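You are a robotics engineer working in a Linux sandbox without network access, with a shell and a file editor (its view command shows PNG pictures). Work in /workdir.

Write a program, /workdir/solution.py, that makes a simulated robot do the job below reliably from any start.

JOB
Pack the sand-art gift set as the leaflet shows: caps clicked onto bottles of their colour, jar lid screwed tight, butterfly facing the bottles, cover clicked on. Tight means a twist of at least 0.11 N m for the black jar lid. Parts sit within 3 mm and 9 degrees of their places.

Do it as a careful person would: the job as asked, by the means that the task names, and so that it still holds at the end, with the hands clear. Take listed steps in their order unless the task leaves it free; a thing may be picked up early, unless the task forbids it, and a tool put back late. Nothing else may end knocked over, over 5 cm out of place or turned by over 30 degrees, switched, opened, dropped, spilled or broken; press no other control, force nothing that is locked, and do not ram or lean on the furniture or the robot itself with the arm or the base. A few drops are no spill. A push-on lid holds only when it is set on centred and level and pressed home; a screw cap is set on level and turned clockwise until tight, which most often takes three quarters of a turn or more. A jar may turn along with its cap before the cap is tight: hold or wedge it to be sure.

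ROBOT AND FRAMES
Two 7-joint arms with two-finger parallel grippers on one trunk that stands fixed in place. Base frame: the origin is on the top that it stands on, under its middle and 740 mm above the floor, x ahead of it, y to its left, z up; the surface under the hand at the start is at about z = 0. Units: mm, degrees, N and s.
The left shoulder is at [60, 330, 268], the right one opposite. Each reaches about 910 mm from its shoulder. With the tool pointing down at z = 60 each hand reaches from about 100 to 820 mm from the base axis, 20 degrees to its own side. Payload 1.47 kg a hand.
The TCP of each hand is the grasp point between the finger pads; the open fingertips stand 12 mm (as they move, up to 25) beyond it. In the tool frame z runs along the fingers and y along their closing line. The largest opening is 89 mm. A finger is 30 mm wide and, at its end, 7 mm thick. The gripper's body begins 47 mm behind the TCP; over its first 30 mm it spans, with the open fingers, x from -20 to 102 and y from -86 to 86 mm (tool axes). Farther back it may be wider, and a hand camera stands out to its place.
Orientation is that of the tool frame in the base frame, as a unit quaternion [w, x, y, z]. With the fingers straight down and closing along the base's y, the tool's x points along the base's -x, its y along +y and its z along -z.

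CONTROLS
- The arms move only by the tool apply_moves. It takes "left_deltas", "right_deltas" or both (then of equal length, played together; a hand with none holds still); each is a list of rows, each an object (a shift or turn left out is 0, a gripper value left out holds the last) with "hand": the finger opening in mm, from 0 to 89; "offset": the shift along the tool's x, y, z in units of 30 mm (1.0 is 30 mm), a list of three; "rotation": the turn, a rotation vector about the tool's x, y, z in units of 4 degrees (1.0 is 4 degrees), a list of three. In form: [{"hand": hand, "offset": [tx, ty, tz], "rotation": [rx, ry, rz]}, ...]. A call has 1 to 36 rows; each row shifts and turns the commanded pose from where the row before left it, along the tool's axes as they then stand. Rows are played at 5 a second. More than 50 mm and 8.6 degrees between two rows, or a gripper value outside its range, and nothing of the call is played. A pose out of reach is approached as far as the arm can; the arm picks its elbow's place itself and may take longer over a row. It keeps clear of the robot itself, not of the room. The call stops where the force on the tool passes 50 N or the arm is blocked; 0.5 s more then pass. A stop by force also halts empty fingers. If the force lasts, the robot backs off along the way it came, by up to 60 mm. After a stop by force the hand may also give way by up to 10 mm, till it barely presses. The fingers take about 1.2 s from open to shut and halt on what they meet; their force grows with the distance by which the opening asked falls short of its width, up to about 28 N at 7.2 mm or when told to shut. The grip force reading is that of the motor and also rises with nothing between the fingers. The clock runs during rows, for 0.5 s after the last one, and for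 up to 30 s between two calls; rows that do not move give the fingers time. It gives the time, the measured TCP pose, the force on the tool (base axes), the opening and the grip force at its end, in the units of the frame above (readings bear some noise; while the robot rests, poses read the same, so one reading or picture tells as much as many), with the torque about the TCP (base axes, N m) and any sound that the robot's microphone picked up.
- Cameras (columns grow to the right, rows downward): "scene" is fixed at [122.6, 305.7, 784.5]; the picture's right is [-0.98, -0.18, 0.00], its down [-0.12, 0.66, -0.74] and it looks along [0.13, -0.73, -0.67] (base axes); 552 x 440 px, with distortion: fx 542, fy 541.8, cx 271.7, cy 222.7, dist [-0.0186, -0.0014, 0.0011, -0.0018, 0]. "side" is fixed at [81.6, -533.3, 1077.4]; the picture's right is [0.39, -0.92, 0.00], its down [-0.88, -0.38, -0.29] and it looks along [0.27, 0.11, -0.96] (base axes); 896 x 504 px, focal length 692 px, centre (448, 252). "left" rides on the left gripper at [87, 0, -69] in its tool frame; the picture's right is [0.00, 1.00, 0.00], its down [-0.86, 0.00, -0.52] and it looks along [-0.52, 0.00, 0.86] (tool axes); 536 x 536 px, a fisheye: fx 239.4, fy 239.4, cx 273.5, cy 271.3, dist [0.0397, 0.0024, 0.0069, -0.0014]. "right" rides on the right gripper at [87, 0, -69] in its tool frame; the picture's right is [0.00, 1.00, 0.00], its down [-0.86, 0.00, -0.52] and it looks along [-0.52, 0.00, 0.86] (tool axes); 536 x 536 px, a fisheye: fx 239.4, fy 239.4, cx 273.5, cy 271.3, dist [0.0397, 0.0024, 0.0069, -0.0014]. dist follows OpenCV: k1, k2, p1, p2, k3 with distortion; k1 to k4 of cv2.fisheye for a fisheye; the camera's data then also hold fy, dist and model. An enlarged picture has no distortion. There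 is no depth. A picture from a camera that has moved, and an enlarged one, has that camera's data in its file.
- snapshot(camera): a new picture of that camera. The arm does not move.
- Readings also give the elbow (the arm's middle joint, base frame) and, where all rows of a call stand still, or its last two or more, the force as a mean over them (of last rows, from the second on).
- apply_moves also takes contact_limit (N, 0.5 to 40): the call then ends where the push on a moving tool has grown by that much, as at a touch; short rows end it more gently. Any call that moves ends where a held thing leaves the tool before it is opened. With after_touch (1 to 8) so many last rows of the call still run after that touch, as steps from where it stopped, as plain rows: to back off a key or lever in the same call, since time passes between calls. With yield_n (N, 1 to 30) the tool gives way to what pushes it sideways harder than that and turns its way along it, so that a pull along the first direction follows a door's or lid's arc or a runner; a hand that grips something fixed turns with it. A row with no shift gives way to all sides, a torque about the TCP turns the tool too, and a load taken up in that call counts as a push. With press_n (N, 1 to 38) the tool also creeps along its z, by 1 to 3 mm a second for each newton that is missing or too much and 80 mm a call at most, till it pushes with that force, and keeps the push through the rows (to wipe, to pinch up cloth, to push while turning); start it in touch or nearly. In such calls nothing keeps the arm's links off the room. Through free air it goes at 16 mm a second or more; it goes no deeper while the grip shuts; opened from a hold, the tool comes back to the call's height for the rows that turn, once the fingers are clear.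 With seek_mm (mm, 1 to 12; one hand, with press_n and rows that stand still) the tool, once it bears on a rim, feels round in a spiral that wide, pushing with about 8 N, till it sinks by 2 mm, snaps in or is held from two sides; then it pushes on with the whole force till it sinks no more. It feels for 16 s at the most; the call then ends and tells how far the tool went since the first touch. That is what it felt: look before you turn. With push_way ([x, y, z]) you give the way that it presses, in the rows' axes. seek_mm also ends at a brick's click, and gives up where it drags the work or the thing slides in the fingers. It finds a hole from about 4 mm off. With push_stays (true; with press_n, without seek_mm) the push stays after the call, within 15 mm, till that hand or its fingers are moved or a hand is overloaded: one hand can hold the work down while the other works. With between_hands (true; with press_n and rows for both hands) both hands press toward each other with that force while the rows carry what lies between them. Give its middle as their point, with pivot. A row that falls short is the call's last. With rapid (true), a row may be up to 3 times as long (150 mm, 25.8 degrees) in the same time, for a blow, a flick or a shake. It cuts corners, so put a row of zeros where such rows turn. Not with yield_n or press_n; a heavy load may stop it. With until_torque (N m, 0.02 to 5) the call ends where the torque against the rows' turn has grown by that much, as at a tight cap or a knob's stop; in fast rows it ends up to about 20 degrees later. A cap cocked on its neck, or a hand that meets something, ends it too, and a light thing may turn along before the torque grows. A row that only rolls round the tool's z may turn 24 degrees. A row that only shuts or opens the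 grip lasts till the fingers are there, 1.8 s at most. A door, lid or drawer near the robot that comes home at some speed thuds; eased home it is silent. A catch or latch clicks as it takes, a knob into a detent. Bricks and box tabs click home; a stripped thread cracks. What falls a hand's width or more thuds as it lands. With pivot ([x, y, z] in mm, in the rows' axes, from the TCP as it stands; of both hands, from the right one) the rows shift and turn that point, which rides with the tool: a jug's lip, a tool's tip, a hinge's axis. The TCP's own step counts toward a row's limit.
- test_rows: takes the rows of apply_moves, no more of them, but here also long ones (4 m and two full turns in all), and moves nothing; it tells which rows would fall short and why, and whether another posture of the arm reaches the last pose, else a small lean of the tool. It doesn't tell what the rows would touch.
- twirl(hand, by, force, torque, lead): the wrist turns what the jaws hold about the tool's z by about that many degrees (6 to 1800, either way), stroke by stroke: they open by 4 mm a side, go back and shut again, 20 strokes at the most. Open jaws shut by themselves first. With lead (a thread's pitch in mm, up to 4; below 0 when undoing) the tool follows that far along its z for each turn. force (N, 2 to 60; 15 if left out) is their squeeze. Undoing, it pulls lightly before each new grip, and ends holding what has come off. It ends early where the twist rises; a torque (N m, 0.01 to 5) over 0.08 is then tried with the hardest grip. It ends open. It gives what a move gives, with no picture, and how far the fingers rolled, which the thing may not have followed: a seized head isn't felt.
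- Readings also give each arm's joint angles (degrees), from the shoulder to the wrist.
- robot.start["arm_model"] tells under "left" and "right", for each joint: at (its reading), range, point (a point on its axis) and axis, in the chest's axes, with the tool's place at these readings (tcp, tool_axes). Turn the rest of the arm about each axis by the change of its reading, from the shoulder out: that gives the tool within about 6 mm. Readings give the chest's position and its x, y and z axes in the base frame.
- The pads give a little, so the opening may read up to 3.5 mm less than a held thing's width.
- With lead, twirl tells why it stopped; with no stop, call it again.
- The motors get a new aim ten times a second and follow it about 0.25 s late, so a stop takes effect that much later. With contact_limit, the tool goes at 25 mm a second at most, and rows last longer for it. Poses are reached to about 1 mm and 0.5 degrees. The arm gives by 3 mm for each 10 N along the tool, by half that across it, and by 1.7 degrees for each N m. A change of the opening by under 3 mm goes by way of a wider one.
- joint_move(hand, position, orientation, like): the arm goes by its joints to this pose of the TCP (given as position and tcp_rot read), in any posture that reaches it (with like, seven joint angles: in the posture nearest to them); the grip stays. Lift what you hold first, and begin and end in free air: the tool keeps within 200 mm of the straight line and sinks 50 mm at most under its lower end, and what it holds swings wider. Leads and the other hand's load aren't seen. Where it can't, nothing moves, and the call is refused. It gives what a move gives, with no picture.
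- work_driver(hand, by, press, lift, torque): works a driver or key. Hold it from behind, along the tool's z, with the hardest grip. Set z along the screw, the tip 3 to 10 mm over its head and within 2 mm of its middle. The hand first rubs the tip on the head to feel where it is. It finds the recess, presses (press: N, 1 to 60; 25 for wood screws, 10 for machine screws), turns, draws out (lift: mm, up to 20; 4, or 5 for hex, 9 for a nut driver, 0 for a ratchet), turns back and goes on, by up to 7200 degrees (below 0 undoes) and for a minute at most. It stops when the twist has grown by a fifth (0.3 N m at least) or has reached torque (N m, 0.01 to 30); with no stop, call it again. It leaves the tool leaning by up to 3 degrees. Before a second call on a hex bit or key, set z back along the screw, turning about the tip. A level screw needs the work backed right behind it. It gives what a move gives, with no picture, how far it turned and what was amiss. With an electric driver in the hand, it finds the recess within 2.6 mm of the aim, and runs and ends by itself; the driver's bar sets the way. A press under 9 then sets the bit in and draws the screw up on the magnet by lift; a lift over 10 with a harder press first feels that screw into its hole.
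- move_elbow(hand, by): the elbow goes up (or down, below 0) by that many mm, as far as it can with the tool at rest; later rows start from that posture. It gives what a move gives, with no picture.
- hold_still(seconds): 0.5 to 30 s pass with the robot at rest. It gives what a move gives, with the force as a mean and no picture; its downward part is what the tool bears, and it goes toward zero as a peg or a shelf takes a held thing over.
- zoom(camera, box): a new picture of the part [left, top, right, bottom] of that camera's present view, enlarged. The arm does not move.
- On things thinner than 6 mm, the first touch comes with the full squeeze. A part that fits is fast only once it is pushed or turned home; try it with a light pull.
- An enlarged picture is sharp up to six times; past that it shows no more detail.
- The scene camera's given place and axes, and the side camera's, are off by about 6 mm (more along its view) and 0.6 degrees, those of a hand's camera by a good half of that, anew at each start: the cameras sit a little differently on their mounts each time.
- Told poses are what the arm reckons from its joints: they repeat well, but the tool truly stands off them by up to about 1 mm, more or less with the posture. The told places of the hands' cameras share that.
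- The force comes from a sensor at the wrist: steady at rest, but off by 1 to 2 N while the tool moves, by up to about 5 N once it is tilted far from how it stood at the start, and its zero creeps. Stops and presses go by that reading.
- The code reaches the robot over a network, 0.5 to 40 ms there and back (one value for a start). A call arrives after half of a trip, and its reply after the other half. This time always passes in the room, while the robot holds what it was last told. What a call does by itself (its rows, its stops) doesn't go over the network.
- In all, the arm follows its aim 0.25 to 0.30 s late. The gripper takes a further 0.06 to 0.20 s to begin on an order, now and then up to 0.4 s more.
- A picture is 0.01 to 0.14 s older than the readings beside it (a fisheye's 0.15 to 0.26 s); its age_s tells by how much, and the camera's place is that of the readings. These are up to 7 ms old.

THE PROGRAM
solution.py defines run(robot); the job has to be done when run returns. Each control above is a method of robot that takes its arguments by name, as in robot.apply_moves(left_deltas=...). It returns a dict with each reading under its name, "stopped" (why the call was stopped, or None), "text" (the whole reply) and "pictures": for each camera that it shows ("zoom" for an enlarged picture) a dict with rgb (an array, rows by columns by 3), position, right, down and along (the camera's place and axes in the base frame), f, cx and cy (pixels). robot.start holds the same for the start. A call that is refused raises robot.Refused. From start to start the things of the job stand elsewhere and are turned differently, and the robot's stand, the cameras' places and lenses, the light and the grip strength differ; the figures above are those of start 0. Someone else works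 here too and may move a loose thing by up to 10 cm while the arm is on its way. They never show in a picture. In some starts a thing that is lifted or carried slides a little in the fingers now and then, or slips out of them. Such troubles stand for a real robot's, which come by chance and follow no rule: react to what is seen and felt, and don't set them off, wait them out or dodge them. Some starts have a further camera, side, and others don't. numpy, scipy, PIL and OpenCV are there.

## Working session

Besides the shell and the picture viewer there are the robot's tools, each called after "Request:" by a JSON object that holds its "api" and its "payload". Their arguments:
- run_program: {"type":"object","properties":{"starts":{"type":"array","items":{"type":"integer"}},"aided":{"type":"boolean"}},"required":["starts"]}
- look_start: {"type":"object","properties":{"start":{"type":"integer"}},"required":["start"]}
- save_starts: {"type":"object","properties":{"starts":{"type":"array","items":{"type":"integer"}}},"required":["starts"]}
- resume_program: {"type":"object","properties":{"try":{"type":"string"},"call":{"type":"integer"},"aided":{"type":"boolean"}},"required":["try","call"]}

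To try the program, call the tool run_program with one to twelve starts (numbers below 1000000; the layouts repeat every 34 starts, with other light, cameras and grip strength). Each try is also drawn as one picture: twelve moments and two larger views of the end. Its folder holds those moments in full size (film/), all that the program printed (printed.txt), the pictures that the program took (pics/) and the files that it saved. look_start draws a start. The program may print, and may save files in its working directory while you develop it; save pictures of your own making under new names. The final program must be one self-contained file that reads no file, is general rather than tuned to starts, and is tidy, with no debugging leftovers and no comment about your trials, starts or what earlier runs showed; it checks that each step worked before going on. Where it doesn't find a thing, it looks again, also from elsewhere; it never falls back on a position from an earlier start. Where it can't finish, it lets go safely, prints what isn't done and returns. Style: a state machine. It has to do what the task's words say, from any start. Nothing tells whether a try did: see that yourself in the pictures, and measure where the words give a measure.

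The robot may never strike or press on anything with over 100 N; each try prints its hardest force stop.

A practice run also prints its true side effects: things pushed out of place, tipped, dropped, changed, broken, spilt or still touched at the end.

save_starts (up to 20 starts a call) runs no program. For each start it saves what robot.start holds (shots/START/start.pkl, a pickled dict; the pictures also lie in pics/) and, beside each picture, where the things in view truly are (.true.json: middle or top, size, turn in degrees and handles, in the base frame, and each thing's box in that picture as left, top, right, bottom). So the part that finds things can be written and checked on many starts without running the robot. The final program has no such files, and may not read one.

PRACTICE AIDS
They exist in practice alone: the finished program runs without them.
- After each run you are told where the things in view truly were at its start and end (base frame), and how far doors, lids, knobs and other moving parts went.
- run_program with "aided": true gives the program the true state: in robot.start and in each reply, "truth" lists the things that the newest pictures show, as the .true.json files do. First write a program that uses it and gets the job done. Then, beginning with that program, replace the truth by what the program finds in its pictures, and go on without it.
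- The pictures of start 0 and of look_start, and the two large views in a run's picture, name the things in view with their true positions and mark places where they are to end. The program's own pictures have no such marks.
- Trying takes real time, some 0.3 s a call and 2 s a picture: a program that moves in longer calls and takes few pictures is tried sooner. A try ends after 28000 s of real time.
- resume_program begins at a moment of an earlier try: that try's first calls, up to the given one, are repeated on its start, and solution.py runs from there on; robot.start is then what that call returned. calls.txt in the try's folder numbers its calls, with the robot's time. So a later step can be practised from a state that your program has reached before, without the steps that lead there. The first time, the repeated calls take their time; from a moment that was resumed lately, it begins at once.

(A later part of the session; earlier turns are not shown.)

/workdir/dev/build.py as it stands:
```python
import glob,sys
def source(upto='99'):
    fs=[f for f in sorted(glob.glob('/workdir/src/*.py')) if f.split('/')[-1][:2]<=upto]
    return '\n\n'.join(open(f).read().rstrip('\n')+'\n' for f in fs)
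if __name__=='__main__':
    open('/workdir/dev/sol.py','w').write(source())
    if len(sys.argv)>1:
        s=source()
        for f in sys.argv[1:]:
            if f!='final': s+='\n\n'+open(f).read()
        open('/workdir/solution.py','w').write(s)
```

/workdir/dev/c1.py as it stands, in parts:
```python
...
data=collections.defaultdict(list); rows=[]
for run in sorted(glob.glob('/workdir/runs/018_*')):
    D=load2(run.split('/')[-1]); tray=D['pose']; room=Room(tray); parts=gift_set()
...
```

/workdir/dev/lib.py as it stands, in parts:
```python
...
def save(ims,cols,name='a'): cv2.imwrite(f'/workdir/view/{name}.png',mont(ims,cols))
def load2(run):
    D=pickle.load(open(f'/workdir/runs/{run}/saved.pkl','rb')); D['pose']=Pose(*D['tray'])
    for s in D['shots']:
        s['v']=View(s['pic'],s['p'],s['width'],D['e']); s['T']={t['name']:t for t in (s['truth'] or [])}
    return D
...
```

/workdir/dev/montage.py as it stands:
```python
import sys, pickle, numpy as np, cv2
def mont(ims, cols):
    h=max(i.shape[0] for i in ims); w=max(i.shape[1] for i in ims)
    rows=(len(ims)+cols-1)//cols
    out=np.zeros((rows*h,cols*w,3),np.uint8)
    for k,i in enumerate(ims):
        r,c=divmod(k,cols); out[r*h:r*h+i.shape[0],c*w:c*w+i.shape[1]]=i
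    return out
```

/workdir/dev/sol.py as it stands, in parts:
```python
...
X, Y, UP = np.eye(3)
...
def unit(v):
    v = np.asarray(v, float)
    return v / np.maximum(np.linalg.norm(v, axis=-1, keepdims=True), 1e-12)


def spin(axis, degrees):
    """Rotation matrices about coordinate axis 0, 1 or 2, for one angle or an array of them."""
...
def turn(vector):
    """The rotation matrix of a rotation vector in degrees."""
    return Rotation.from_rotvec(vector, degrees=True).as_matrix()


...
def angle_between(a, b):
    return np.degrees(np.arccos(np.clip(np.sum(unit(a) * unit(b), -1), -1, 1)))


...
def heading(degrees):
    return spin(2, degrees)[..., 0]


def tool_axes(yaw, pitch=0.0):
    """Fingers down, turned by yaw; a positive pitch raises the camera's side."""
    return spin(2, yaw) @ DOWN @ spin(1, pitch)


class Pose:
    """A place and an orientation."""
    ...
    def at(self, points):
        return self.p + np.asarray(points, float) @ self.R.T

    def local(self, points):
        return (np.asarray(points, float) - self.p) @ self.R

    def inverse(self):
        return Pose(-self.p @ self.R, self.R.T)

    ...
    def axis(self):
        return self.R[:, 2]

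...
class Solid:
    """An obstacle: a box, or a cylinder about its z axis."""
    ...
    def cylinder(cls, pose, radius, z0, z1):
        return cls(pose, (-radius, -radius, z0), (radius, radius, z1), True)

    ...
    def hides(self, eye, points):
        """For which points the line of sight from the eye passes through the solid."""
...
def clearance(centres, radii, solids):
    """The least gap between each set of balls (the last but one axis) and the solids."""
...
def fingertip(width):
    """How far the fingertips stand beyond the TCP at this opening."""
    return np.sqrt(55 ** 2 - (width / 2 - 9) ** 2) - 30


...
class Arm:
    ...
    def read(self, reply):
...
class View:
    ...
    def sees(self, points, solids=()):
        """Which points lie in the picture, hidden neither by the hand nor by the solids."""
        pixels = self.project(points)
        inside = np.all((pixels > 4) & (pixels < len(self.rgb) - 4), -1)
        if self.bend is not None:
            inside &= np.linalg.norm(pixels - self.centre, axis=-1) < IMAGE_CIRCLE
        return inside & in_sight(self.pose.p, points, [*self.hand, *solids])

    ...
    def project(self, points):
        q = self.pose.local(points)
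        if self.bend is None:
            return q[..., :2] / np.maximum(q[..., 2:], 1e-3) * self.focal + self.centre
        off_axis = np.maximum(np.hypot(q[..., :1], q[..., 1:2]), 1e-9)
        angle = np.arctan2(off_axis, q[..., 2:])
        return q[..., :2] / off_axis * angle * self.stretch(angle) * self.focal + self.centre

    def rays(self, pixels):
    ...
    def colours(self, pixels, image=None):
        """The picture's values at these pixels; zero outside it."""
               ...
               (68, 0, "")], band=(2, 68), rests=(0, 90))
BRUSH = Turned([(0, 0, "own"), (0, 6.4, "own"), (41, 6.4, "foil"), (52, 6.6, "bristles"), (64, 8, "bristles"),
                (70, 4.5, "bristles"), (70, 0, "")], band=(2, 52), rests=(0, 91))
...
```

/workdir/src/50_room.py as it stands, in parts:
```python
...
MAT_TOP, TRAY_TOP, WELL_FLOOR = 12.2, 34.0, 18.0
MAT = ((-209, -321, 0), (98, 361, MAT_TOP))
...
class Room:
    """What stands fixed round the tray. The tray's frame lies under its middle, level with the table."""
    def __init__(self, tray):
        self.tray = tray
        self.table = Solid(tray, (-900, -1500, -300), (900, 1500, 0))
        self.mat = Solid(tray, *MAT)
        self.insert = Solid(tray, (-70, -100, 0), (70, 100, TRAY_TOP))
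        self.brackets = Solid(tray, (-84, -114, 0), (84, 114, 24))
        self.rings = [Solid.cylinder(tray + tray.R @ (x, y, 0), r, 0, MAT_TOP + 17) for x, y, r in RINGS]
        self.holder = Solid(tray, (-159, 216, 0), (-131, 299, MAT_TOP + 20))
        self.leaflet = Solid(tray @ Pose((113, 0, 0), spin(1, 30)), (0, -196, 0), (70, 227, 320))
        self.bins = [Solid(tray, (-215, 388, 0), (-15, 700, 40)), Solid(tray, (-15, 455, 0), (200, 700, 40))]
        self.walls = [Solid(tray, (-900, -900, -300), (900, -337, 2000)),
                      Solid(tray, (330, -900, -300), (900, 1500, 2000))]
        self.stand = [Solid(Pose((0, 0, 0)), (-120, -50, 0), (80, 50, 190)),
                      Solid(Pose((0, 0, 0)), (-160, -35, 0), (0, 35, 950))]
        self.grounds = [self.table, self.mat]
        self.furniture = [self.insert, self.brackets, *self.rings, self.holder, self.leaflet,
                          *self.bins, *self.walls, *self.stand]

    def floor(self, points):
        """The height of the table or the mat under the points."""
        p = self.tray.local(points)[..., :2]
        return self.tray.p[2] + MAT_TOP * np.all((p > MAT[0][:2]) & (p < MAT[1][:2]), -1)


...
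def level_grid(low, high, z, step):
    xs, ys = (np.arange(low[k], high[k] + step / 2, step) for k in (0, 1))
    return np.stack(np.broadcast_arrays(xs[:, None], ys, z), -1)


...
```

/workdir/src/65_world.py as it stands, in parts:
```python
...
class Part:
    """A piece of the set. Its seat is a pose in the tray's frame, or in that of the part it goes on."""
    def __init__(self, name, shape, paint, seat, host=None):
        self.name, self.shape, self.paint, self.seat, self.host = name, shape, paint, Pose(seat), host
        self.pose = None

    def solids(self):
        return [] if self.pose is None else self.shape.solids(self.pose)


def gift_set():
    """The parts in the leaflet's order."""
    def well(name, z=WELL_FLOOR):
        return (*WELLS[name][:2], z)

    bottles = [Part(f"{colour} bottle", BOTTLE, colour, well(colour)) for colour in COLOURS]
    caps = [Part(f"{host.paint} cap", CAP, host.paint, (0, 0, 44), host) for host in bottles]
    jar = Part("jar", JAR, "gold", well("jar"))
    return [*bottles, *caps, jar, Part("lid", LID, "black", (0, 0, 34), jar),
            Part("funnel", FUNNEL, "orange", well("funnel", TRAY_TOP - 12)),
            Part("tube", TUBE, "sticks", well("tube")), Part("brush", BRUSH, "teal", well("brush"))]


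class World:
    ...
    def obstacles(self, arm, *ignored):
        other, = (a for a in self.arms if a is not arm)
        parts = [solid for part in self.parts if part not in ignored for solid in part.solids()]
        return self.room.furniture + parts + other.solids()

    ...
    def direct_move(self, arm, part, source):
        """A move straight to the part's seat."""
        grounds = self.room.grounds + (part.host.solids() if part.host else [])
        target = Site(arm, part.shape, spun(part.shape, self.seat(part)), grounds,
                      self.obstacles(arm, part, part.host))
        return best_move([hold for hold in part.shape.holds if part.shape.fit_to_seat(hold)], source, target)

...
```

View /workdir/view/a.png

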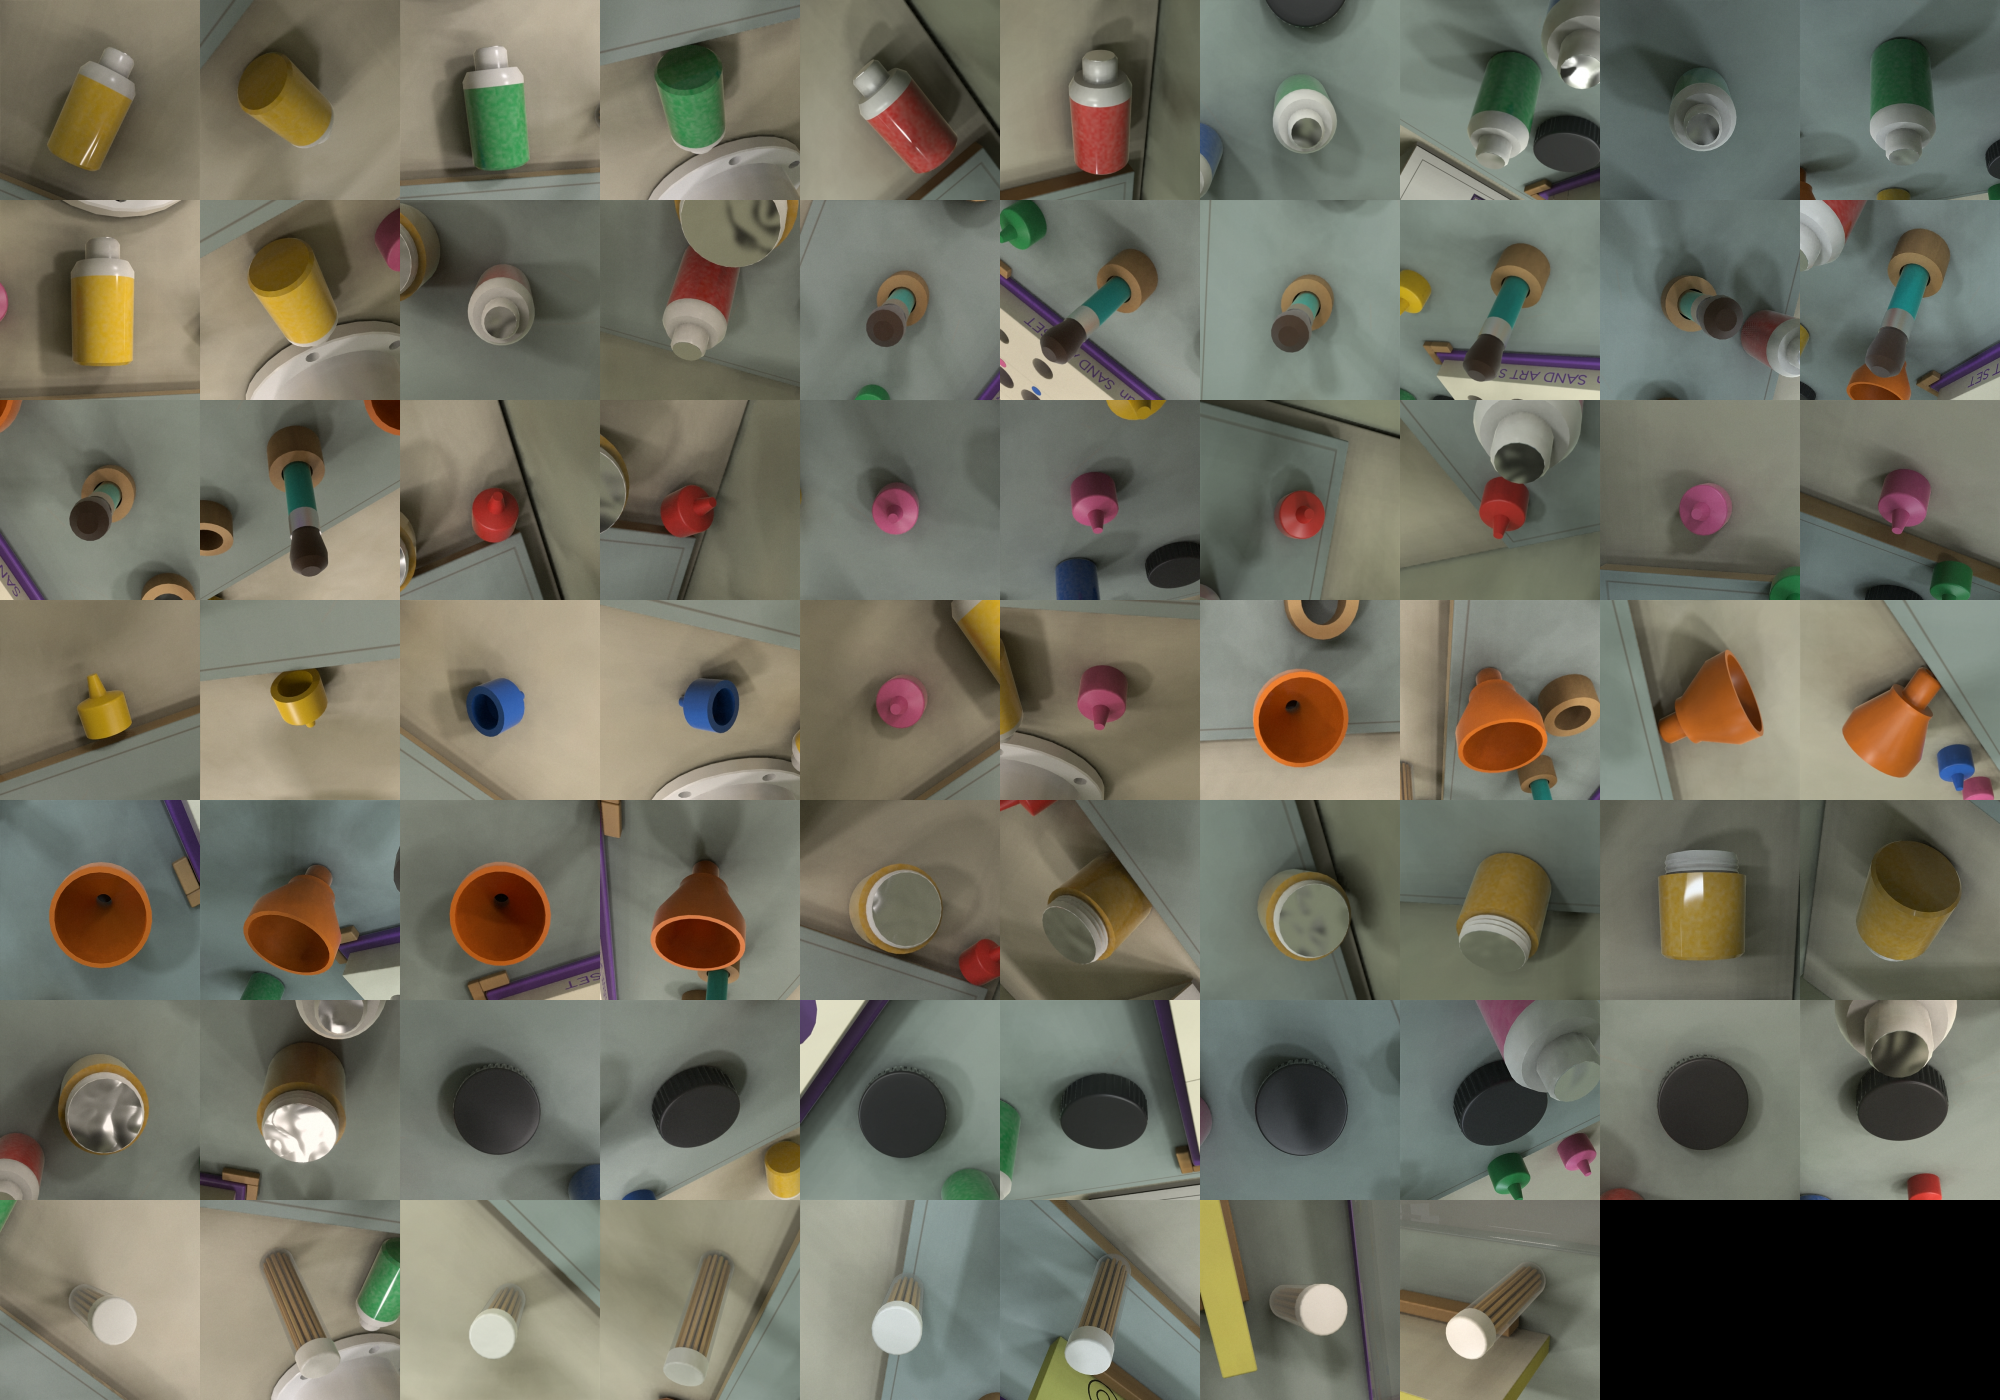

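```bash
cd /workdir && cat > src/45_shapes.py <<'E'
# ---------------------------------------------------------------- the shapes of the parts

Hold = namedtuple("Hold", "pose width cost")  # the part's pose in the tool frame, and the fingers' opening
Skin = namedtuple("Skin", "points normals paints")  # the normals' lengths are areas


class Turned:
    """A part that is round about its z axis.

    Each ring is (z, radius, paint up to the next ring). The fingers take it within the band. It can
    rest at the tilts in rests, and it rights itself when it is let go leaning by up to lean degrees.
    It is brought home with the tool no more than steepest degrees off its axis.
    """

    spins, yaws = np.arange(0, 360, 15), [0]

    def __init__(self, rings, band, rests, grooves=(), lean=0, steepest=60):
        self.z, self.r = (np.array([ring[k] for ring in rings], float) for k in (0, 1))
        self.paints = [ring[2] for ring in rings[:-1]]
        self.normals = unit(np.column_stack([np.diff(self.z), -np.diff(self.r)]))
        self.band, self.rests, self.grooves, self.lean, self.steepest = band, rests, grooves, lean, steepest
        self.height, self.radius = self.z[-1], self.r.max()
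        self.middle = np.array([0, 0, self.height / 2])
        self.size = np.hypot(self.radius, self.height / 2)
        around = heading(np.arange(0, 360, 22.5))
        self.outline = (self.r[:, None, None] * around + self.z[:, None, None] * UP).reshape(-1, 3)
        self.balls = np.array([(0, 0, z, self.radius)
                               for z in np.linspace(self.radius / 2, self.height - self.radius / 2, 5)])

    def radius_at(self, z):
        return np.interp(z, self.z + np.arange(len(self.z)) * 1e-6, self.r, -1, -1)

    def solids(self, pose):
        """Cylinders that cover it; nothing may pass under the overhang of an upright part."""
        rises = np.nonzero(np.diff(self.z) > 0)[0]
        radii = np.maximum(self.r[rises], self.r[rises + 1])
        if pose.tilt < 10:
            radii = np.maximum.accumulate(radii[::-1])[::-1]
        return [Solid.cylinder(pose, r, self.z[rises[radii == r][0]], self.z[rises[radii == r][-1] + 1])
                for r in np.unique(radii)]

    @cached_property
    def holds(self):
        """The ways to hold it: by its side at any pitch, or by its two ends."""
        low, high = self.band
        width = 2 * self.radius_at((low + high) / 2)
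        tip, zs = fingertip(width), np.arange(0, self.height, 0.5) + 0.25
        in_band, wider = (zs > low) & (zs < high), 2 * self.radius_at(zs) > width + 1
        wanted, step = min(high - low - 1, 20), 1.5 if high - low < 20 else 3
        found = []
        for pitch, across in product(range(-170, 181, 10), np.arange(-15, 15.1, step)):
            R = tool_axes(0, pitch)
            for along in np.arange(low - 21, high + 21, step):
                pose = Pose(np.array([across, 0, along]) - R[:, 2] * (tip - 6), R).inverse()
                x, _, z = pose.at(zs[:, None] * UP).T
                inset = np.minimum(15 - np.abs(x), tip - z)
                held = in_band & (inset > 2) & (z > tip - 38)
                if held.sum() < 8 or np.any(wider & (inset > -6)):
                    continue
                outline = pose.at(self.outline)
                if not np.any((np.abs(outline[:, 0]) < 24) & (outline[:, 2] < tip - 42)):
                    cost = (40 * max(1 - held.sum() / 2 / wanted, 0) + 4 * max(7 - inset[held].max(), 0)
                            + 0.4 * abs(x[held].mean()) + 0.2 * abs(zs[held].mean() - self.height / 2))
                    found.append(Hold(pose, width, cost))
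        if 90 in self.rests and not wider.any():
            for side, across, depth in product((-1, 1), range(-12, 13, 3), (3, 5, 8)):
                R = np.column_stack([side * Y, side * UP, X])
                place = self.middle + R @ (across, 0, depth - fingertip(self.height))
                found.append(Hold(Pose(place, R).inverse(), self.height, 40 + abs(across) - depth))
        return found

    def can_seat(self, hold):
        """Whether it can be brought home in this hold: by its side, and leaning little enough."""
        pitch = angle_between(hold.pose.axis, -UP)
        centred = self.steepest > 0 or abs(hold.pose.p[0]) < 0.1
        return abs(hold.pose.axis[1]) < 0.5 and pitch < self.steepest + 1 and centred

    @cached_property
    def skin(self):
        spacing, found = np.sqrt(self.radius * (self.radius + self.height)) / 6, []
        for i, (outward, upward) in enumerate(self.normals):
            length = np.hypot(self.z[i + 1] - self.z[i], self.r[i + 1] - self.r[i])
            rows = int(np.ceil(length / spacing))
            for k in range(rows):
                z, r = (a[i] + (a[i + 1] - a[i]) * (k + 0.5) / rows for a in (self.z, self.r))
                count = max(int(2 * np.pi * r / spacing), 3)
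                area = length / rows * 2 * np.pi * r / count
                found += [(r * out + z * UP, (outward * out + upward * UP) * area, self.paints[i])
                          for out in heading((np.arange(count) + k / 2) * 360 / count)]
        return Skin(*map(np.array, zip(*found)))

    def edges(self, eye):
        """Points and directions of the edges that show from the eye, all in the part's frame."""
        away, bearing = np.hypot(*eye[:2]), np.degrees(np.arctan2(eye[1], eye[0]))
        found = [circle((0, 0, z), r) for z, r in self.grooves if (eye[2] - z) * (z - self.height / 2) > 0]
        for i, (outward, upward) in enumerate(self.normals):
            lean = self.r[i] * outward - upward * (eye[2] - self.z[i])
            if abs(lean) < outward * away and self.z[i + 1] - self.z[i] > 2:
                for side in (-1, 1):
                    out = heading(bearing + side * np.degrees(np.arccos(lean / outward / away)))
                    found.append(segment(*(self.r[j] * out + self.z[j] * UP for j in (i, i + 1))))
            if i:
                ring, along = circle((0, 0, self.z[i]), self.r[i])
                sight = unit(eye - ring)
                facing = [n[0] * np.sum(unit(ring * [1, 1, 0]) * sight, 1) + n[1] * sight[:, 2] > 0
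                          for n in self.normals[i - 1:i + 1]]
                marked = self.paints[i] != self.paints[i - 1] or self.normals[i] @ self.normals[i - 1] < 0.4
                shows = facing[0] | facing[1] if marked else facing[0] ^ facing[1]
                found.append((ring[shows], along[shows]))
        points, directions = map(np.vstack, zip(*found))
        path = points[:, None] + unit(eye - points)[:, None] * np.arange(1.5, 60, 2)[:, None]
        shows = np.all(np.hypot(path[..., 0], path[..., 1]) > self.radius_at(path[..., 2]) - 0.3, 1)
        return points[shows], directions[shows]


class Slab:
    """A part that is known by a painted box, which the fingers take across its x from above.

    The box stands on a clear body, if there is one. Its +x face is painted back.
    """

    lean, steepest = 0, 20

    def __init__(self, size, rests, back="own", body=(0, 0, 0), chamfer=0.0):
        self.half, self.rests, self.back, self.chamfer = np.array(size) / 2, rests, back, chamfer
        self.height, self.size = body[2] + size[2], np.linalg.norm(self.half)
        self.middle = np.array([0, 0, self.height - self.half[2]])
        self.spins, self.yaws = [0, 180][:1 + (back == "own")], range(0, 360, 15)
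        self.boxes = [(self.middle - self.half, self.middle + self.half)]
        if body[2]:
            self.boxes.append((np.array(body) * [-0.5, -0.5, 0], np.array(body) * [0.5, 0.5, 1]))
        self.outline = np.array([corner for box in self.boxes for corner in product(*zip(*box))])
        low, high = self.boxes[-1]
        steps = [np.linspace(a + 6, b - 6, int((b - a) / 22) + 1) for a, b in zip(low, high)]
        self.balls = np.array([(*p, 9) for p in product(*steps) if np.any((p < low + 7) | (p > high - 7))])

    def solids(self, pose):
        return [Solid(pose, *box) for box in self.boxes]

    @cached_property
    def holds(self):
        width, found = 2 * self.half[0], []
        depth = min(2 * self.half[2] - 3, 26)
        for yaw, pitch in product((90, 270), range(-40, 41, 10)):
            R = tool_axes(yaw, pitch)
            tips = (self.height - depth + 15 * abs(R[2, 0])) * UP
            found.append(Hold(Pose(tips - R[:, 2] * fingertip(width), R).inverse(), width, 0.5 * abs(pitch)))
        return found

    def can_seat(self, hold):
        return angle_between(hold.pose.axis, -UP) < self.steepest + 1

    @cached_property
    def skin(self):
        found = []
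        for k, side in product(range(3), (-1, 1)):
            counts = np.where(np.arange(3) == k, 1, np.ceil(self.half * 12 / self.size).clip(3)).astype(int)
            normal = side * np.eye(3)[k]
            area = 4 * self.half.prod() / self.half[k] / counts.prod()
            found += [(self.middle + self.half * (normal + (2 * np.array(cell) + 1) / counts - 1), normal * area,
                       self.back if normal[0] > 0 else "own") for cell in np.ndindex(*counts)]
        return Skin(*map(np.array, zip(*found)))

    def edges(self, eye):
        found, half = [], self.half - self.chamfer
        for signs in product((-1, 0, 1), repeat=3):
            along, middle = 1 - np.abs(signs), self.middle + half * signs
            if along.sum() == 1 and np.any((eye - middle) * signs > 0):
                found.append(segment(middle - half * along, middle + half * along))
        return tuple(map(np.vstack, zip(*found)))


def circle(centre, radius):
    angles = np.linspace(0, 360, int(radius * 4) + 4, endpoint=False)
    return np.array(centre) + radius * heading(angles), heading(angles + 90)


def segment(a, b):
    points = np.linspace(a, b, int(np.linalg.norm(b - a) / 1.5) + 2)[1:-1]
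    return points, np.tile(unit(b - a), (len(points), 1))


BOTTLE = Turned([(0, 0, "own"), (0, 12.5, "own"), (1.5, 14, "own"), (37, 14, "white"), (40, 14, "white"),
                 (44, 11.3, "white"), (44, 7.4, "white"), (51.5, 7.4, "white"), (53, 6.2, "foil"), (53, 0, "")],
                band=(2, 40), rests=(0, 90), lean=8)
CAP = Turned([(0, 0, "own"), (0, 11, "own"), (13, 11, "own"), (15.5, 4, "own"), (25, 2.2, "own"), (25, 0, "")],
             band=(0, 13), rests=(0, 90, 127), grooves=[(0, 7.8)], lean=25, steepest=20)
JAR = Turned([(0, 0, "own"), (0, 17.3, "own"), (1.5, 19, "own"), (34, 19, "own"), (34, 15.8, "white"),
              (42, 15.5, "foil"), (42, 0, "")], band=(2, 34), rests=(0, 90, 180), lean=15)
LID = Turned([(0, 0, "own"), (0, 20.2, "own"), (11.3, 20.2, "own"), (12, 19.5, "own"), (12, 0, "")],
             band=(0, 11.5), rests=(0, 90, 180), grooves=[(0, 16.5)], lean=30, steepest=0)
FUNNEL = Turned([(0, 0, "own"), (0, 6.3, "own"), (14, 6.3, "own"), (14, 10.5, "own"),
                 (35, 20, "own"), (44, 20, "own"), (44, 0, "")],
                band=(35, 44), rests=(0, 68, 180), grooves=[(44, 18)])
TUBE = Turned([(0, 0, "own"), (0, 8, "own"), (1, 9, "own"), (60, 9, "white"), (68, 9, "white"),
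               (68, 0, "")], band=(2, 68), rests=(0, 90))
BRUSH = Turned([(0, 0, "own"), (0, 6.4, "own"), (41, 6.4, "foil"), (52, 6.6, "bristles"), (64, 8, "bristles"),
                (70, 4.5, "bristles"), (70, 0, "")], band=(2, 68), rests=(0, 91))
CARD = Slab((12, 118, 77), rests=(0, 90), back="foil")
COVER = Slab((16, 60, 18), rests=(0,), body=(148, 208, 85), chamfer=0.5)
E
cat > src/52_finding.py <<'E'
# ---------------------------------------------------------------- finding parts by their paint

ANY = (-400, 400)
PAINTS = {  # the ranges of hue, saturation and brightness, and what a match counts
    "red": ((-10, 13), (0.38, 2), (0.15, 9), 1),
    "orange": ((13, 31), (0.66, 2), (0.15, 9), 1),
    "gold": ((34, 52), (0.36, 2), (0.3, 1.4), 1),
    "yellow": ((39, 53), (0.48, 2), (0.3, 9), 1),
    "lime": ((53, 68), (0.3, 2), (0.3, 9), 1),
    "green": ((110, 158), (0.28, 2), (0.15, 9), 1),
    "teal": ((162, 192), (0.36, 2), (0.15, 9), 1),
    "blue": ((204, 238), (0.34, 2), (0.15, 9), 1),
    "purple": ((255, 295), (0.25, 2), (0.2, 9), 1),
    "pink": ((-48, -10), (0.26, 2), (0.2, 9), 1),
    "black": (ANY, (-1, 0.22), (-1, 0.52), 1),
    "sticks": ((22, 44), (0.21, 0.55), (0.25, 0.95), 1),
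    "bristles": ((0, 40), (0.13, 0.5), (0.15, 0.7), 0.5),
    "white": (ANY, (-1, 0.1), (1.02, 9), 0.4),
    "foil": (ANY, (-1, 0.25), (-1, 9), 0),
}
MAT_TINT = np.array([0.94, 1.0, 0.98])
Match = namedtuple("Match", "score share pose")  # the area that fits the paints, in all and as a share


def white_point(views, room):
    """The colour that grey has in these views, judged by the mat."""
    grid = room.tray.at(level_grid(*np.array(MAT)[:, :2], MAT_TOP, 10)).reshape(-1, 3)
    seen = [view.colours(view.project(grid[view.sees(grid, room.furniture)])) for view in views]
    return (np.median(np.vstack(seen), 0) / MAT_TINT).astype(np.float32)


class Evidence:
    """What a view says for or against a paint at each pixel."""

    def __init__(self, view, white):
        self.view, self.maps, self.masks = view, {}, {}
        size = len(view.rgb)
        hsv = cv2.cvtColor(cv2.GaussianBlur(view.rgb, (0, 0), 0.7 if view.bend is not None else 2) / white,
                           cv2.COLOR_RGB2HSV)
        pixels = np.stack(np.meshgrid(*[np.arange(1.5, size, 4)] * 2), -1)
        self.far = view.pose.p + 3000 * view.rays(pixels)
        self.open = view.sees(self.far)
        hsv[..., 0] -= 360 * (hsv[..., 0] > 303)
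        hsv[..., 2] /= np.median(hsv[2::4, 2::4, 2][self.open]) if self.open.any() else 1
        self.hsv = hsv

    def votes(self, paint):
        if paint not in self.maps:
            *ranges, gain = PAINTS[paint]
            inside = [np.minimum(self.hsv[..., k] - low, high - self.hsv[..., k]) / soft
                      for k, ((low, high), soft) in enumerate(zip(ranges, (5, 0.1, 0.16)))]
            self.maps[paint] = (np.clip(np.min(inside, 0) + 0.5, 0, 1) * (1 + gain) - 1).astype(np.float32)
        return self.maps[paint]

    def sheet(self, paints, known):
        """One layer of votes for each paint, void where known things show, and a last for where they don't."""
        for solid in known:
            if solid not in self.masks:
                self.masks[solid] = ~solid.hides(self.view.pose.p, self.far)
        free = np.all([self.open] + [self.masks[solid] for solid in known], 0)
        free = cv2.resize(free.astype(np.float32), self.hsv.shape[:2])
        return np.dstack([self.votes(paint) * free for paint in paints] + [free])


class Finder:
    """Looks for one part in some views."""

    def __init__(self, part, evidence, known, room):
        self.shape, self.room = part.shape, room
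        skin = self.shape.skin
        paints, self.layers = np.unique(skin.paints, return_inverse=True)
        self.own = list(paints).index("own")
        paints = [part.paint if paint == "own" else paint for paint in paints]
        self.gains = np.array([PAINTS[paint][3] for paint in paints])[self.layers]
        self.areas = np.linalg.norm(skin.normals, axis=1)
        self.sheets = [(e.view, e.sheet(paints, known)) for e in evidence]

    def weigh(self, middles, R):
        """For each pose: the area that fits less that which doesn't, and the most that this could be."""
        skin, turned = self.shape.skin, R.transpose(0, 2, 1)
        points, normals = middles[:, None] + (skin.points - self.shape.middle) @ turned, skin.normals @ turned
        score, most = np.zeros((2, len(middles)))
        for view, sheet in self.sheets:
            nearness = min(1, 300 / np.linalg.norm(middles[0] - view.pose.p)) ** 3
            if nearness > 0.15:
                facing = np.sum(normals * unit(view.pose.p - points), -1)
                area = nearness * np.maximum(facing - 0.2 * self.areas, 0)
                values = view.colours(view.project(points), sheet)
                score += np.sum(area * values[:, np.arange(len(self.layers)), self.layers], 1)
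                most += np.sum(area * values[..., -1] * self.gains, 1)
        return score, most

    def match(self, pose):
        score, most = self.weigh(pose.at(self.shape.middle)[None], pose.R[None])
        return Match(score[0], score[0] / (most[0] + 30), pose)

    def spots(self, grid, count):
        """The places in the grid above which most of the part's own paint shows."""
        grid = grid + (self.room.floor(grid) + max(self.shape.middle[2] - 12, 10))[..., None] * UP
        amount = 0
        for view, sheet in self.sheets:
            patches = cv2.GaussianBlur(np.maximum(sheet[..., self.own], 0), (0, 0), view.focal[0] / 70)
            amount += view.colours(view.project(grid), patches) * (np.linalg.norm(grid - view.pose.p, axis=-1) < 480)
        peaks = (amount == ndimage.maximum_filter(amount, 9)) & (amount > 0.1)
        return grid[peaks][np.argsort(-amount[peaks])[:count]]

    def guesses(self, spot):
        """The best resting pose near the spot for each tilt that the part can have."""
        shifts, found = level_grid((-1, -1), (1, 1), 0, 1).reshape(-1, 3) * self.shape.size / 4, []
        for tilt in self.shape.rests + (30,) * (self.shape.lean > 20):
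            yaws = range(0, 360, 30) if tilt % 180 else self.shape.yaws
            R = np.repeat(spin(2, yaws) @ spin(1, tilt), len(shifts), 0)
            middles = spot + np.tile(shifts, (len(yaws), 1))
            middles[:, 2] = self.room.floor(middles) - np.min((self.shape.outline - self.shape.middle) @ R[0, 2])
            scores = self.weigh(middles, R)[0]
            found.append((scores.max(), middles[scores.argmax()], R[scores.argmax()], tilt % 180 == 0))
        return found

    def improve(self, middle, R, level):
        """Climbs from a guess to the best match near it. A level guess stays level and on the ground."""
        rng, x = np.random.default_rng(0), np.zeros(6)
        spread = np.array([4, 4, 0, 0, 0, 8.0] if level else [4, 4, 3, 10, 10, 10.0])
        for _ in range(7):
            tries = x + rng.normal(size=(30 if level else 70, 6)) * spread
            middles, turns = middle + tries[:, :3], turn(tries[:, 3:]) @ R
            scores, most = self.weigh(middles, turns)
            outlines = middles[:, None] + (self.shape.outline - self.shape.middle) @ turns.transpose(0, 2, 1)
            gaps = clearance(outlines, np.zeros(1), self.room.supports)
            best = tries[np.argsort(0.02 * most * np.minimum(np.abs(gaps), 6) - scores)[:len(tries) // 6]]
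            x, spread = best.mean(0), 0.4 * spread + 0.6 * best.std(0)
        return self.match(Pose(middle + x[:3], turn(x[3:]) @ R) @ Pose(-self.shape.middle))

    def search(self, grid, places, count):
        """The best matches above a level grid, the best first."""
        guesses = [guess for spot in self.spots(grid, places) for guess in self.guesses(spot)]
        guesses.sort(key=lambda guess: -guess[0])
        return sorted((self.improve(*guess[1:]) for guess in guesses[:count]), key=lambda match: -match.score)
E
python3 - <<'E'
import re
p='/workdir/src/50_room.py'; s=open(p).read()
s=s.replace('''        self.grounds = [self.table, self.mat]
''','''        self.grounds = [self.table, self.mat]
        self.supports = [*self.grounds, self.insert]
''')
s=s.replace('''        """The height of the table or the mat under the points."""
        p = self.tray.local(points)[..., :2]
        return self.tray.p[2] + MAT_TOP * np.all((p > MAT[0][:2]) & (p < MAT[1][:2]), -1)''','''        """The height of the table, the mat or the tray under the points."""
        p = self.tray.local(points)[..., :2]
        on_mat, on_tray = np.all((p > MAT[0][:2]) & (p < MAT[1][:2]), -1), np.all(np.abs(p) < (70, 100), -1)
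        return self.tray.p[2] + np.where(on_tray, TRAY_TOP, MAT_TOP * on_mat)''')
s=s.replace('''        self.furniture = [self.insert, self.brackets, *self.rings, self.holder, self.leaflet,
                          *self.bins, *self.walls, *self.stand]
''','''        self.coloured = [*self.rings, self.holder, self.leaflet, *self.bins, *self.stand]
        self.furniture = [self.insert, self.brackets, *self.coloured, *self.walls]
''')
open(p,'w').write(s)
p='/workdir/src/65_world.py'; s=open(p).read()
s=s.replace('''        self.pose = None

    def solids(self):
        return [] if self.pose is None else self.shape.solids(self.pose)
''','''        self.move_to(None)

    def move_to(self, pose):
        self.pose, self.solids = pose, self.shape.solids(pose) if pose else []
''').replace('part.solids()','part.solids').replace('host.solids()','host.solids')
s=s.replace('''TRAY_TOP - 12)),
            Part("tube", TUBE, "sticks", well("tube")), Part("brush", BRUSH, "teal", well("brush"))]''','''TRAY_TOP - 14)),
            Part("tube", TUBE, "sticks", well("tube")), Part("brush", BRUSH, "teal", well("brush")),
            Part("card", CARD, "lime", (56, 0, WELL_FLOOR)), Part("cover", COVER, "purple", (0, 0, WELL_FLOOR))]''')
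open(p,'w').write(s)
E
cd dev && cat > d1.py <<'E'
from lib import *
import glob,time
ORDER=['card','cover','funnel','jar','bottle','cap','lid','brush','tube']
def detect(D):
    tray=D['pose']; room=Room(tray); parts=gift_set(); views=[s['v'] for s in D['shots'] if s['tag']=='survey']
    white=white_point(views,room); ev=[Evidence(v,white) for v in views]; grid=tray.at(level_grid((-400,-335),(280,400),0,5)); out={}
    for p in sorted(parts,key=lambda p:ORDER.index(p.name.split()[-1])):
        known=room.coloured+[s for q in parts if q is not p and q.pose for s in q.solids[:1 if q.name=='cover' else 9]]
        ms=Finder(p,ev,known,room).search(grid,5,4); out[p.name]=ms
        if ms: p.move_to(ms[0].pose)
    return room,parts,ev,out
if __name__=='__main__':
  S={}
  for run in sorted(glob.glob('/workdir/runs/018_*')):
    D=load2(run.split('/')[-1]); t0=time.time(); room,parts,ev,out=detect(D); print(run[-8:],round(time.time()-t0,1),end=': ')
    for p in parts:
        ms=out[p.name]; t=D['truth'].get(p.name)
        if not ms: print(p.name,'NONE',end='; '); continue
        m=ms[0]; c=m.pose.at(p.shape.middle); other=[o for o in ms if np.linalg.norm(o.pose.at(p.shape.middle)-c)>30]
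        S.setdefault(p.name.split()[-1],[]).append((m.score,m.share,other[0].score if other else 0,np.linalg.norm(c-t['centre']) if t else 0))
        if t and(np.linalg.norm(c-t['centre'])>4 or abs(m.pose.tilt-t['tilt'])>12): print(p.name,(c-t['centre']).round(),round(m.pose.tilt),t['tilt'],f'{m.score:.0f} {m.share:.2f}',end='; ')
    print()
  for k,v in S.items(): print(k,np.percentile(v,[0,50,100],axis=0).T.round(2).tolist())
E
python3 build.py && python3 d1.py
```

```text
8_start0 6.7: green bottle [  2. 361. -25.] 91 0 11 0.21; lid [ 1. -0.  0.] 180 0 2001 0.97; brush NONE; 
_start10 6.6: red bottle [-15.   0.   1.] 100 90 550 0.44; blue cap [0. 1. 1.] 14 0 492 0.79; lid [-5.  9. 15.] 73 0 534 0.33; 
_start11 6.8: red bottle [107. 102.  -0.] 0 0 -125 -0.15; red cap [-2. -2. -1.] 21 0 20 0.36; green cap [-2. -1.  1.] 13 0 612 0.88; blue cap [3. 3. 4.] 27 90 524 0.81; lid [ -0.  -3. -10.] 180 31 1846 0.80; 
_start12 6.3: blue cap [1. 1. 2.] 15 0 329 0.75; pink cap [-1.  2.  3.] 24 0 268 0.90; card [ 0. -4. -0.] 0 0 1560 0.85; 
_start13 6.4: lid [ 1.  1. -0.] 180 0 1957 0.95; 
_start14 6.2: green bottle [ 66. 700. -12.] 95 0 16 0.29; 
_start17 6.1: lid [ 0. -2. -0.] 180 0 1475 0.89; 
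_start27 6.0: lid [-0. -1.  0.] 180 0 2650 0.98; 
_start28 6.6: yellow cap [ 3. -2.  4.] 13 90 649 0.78; blue cap [2. 0. 7.] 30 127 512 0.74; pink cap [ 0. -1.  2.] 17 0 672 0.80; lid [-0. -1.  0.] 180 0 2759 0.92; 
8_start3 6.2: pink bottle [-29.  65. -10.] 88 0 299 0.37; pink cap [ 45. -55. -14.] 96 0 -117 -0.27; lid [-1. -4. -8.] 56 27 1181 0.57; 
8_start7 6.3: lid [  1.  -1. -10.] 180 33 1512 0.68; 
8_start9 5.9: lid [ 1. -1.  0.] 180 0 2527 0.97; 
bottle [[-124.67, 222.24, 1676.91], [-0.15, 0.27, 0.87], [-838.71, -222.01, 187.54], [0.73, 1.57, 703.48]]
cap [[-116.54, 672.81, 1146.67], [-0.27, 0.87, 0.93], [0.0, 0.0, 0.0], [0.26, 1.02, 72.52]]
jar [[-148.73, 338.15, 492.19], [-0.18, 0.22, 0.3], [-474.37, -253.67, -76.79], [0.39, 0.73, 2.87]]
lid [[534.4, 1928.08, 2758.88], [0.33, 0.93, 0.98], [0.0, 0.0, 0.0], [0.79, 1.79, 18.3]]
funnel [[1006.4, 1989.06, 2411.01], [0.56, 0.66, 0.85], [0.0, 0.0, 0.0], [0.27, 0.94, 2.45]]
tube [[33.79, 279.99, 493.3], [0.07, 0.34, 0.48], [-154.75, -60.1, 69.79], [0.7, 1.46, 2.13]]
card [[1474.71, 1743.66, 1937.62], [0.85, 0.97, 0.98], [-534.35, 187.84, 887.65], [0.41, 1.73, 4.48]]
cover [[-1065.83, 1467.08, 1598.36], [-0.55, 0.92, 0.96], [-1545.15, -985.96, -510.85], [0.0, 0.0, 0.0]]
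brush [[29.04, 42.96, 69.94], [0.11, 0.24, 0.34], [-416.55, -131.69, 0.0], [0.58, 1.19, 2.52]]
```

```bash
cd /workdir/dev && cat > d2.py <<'E'
from d1 import *
ims=[]
for a in sys.argv[1:]:
    run,name=a.split(':'); D=load2(run); room,parts,ev,out=detect(D); p,=[p for p in parts if p.name==name]; t=D['truth'].get(name); c=np.array(t['centre'],float) if t else room.tray.at((5,247,100))
    known=room.coloured+[s for q in parts if q is not p and q.pose for s in q.solids[:1 if q.name=='cover' else 9]]
    F=Finder(p,ev,known,room); top=[];bot=[]
    for v,sh in F.sheets:
        u=v.project(c); U=np.stack(np.meshgrid(np.linspace(-40,40,160),np.linspace(-40,40,160)),-1)+u
        top.append(v.colours(U)[:,:,::-1].astype(np.uint8).copy()); m=v.colours(U,sh); bot.append(np.dstack([m[...,F.own]*127+128]*3).astype(np.uint8))
    ims+=[np.vstack([a,b]) for a,b in zip(top,bot)]
    if t and t['tilt']<3: print(a,F.match(Pose([*c[:2],room.floor(c)]))[:2])
save(ims,14 if len(sys.argv)>4 else 7)
E
python3 d2.py "018_start0:green bottle" "018_start0:brush" "018_start11:red bottle" "018_start14:green bottle" "018_start3:pink bottle" "018_start10:lid"  "018_start10:red bottle" "018_start0:cover"
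```

```text
018_start0:green bottle (np.float64(-94.650289224071), np.float64(-0.12701579840572588))
018_start0:brush (np.float64(18.50991361655672), np.float64(0.07667806398886207))
018_start11:red bottle (np.float64(-66.07489381735984), np.float64(-0.0811210021657624))
018_start14:green bottle (np.float64(-123.89498041473617), np.float64(-0.16633781112925367))
018_start3:pink bottle (np.float64(-108.78897686932416), np.float64(-0.5210738811869393))
018_start10:lid (np.float64(239.56776303536677), np.float64(0.09726975880340465))
```

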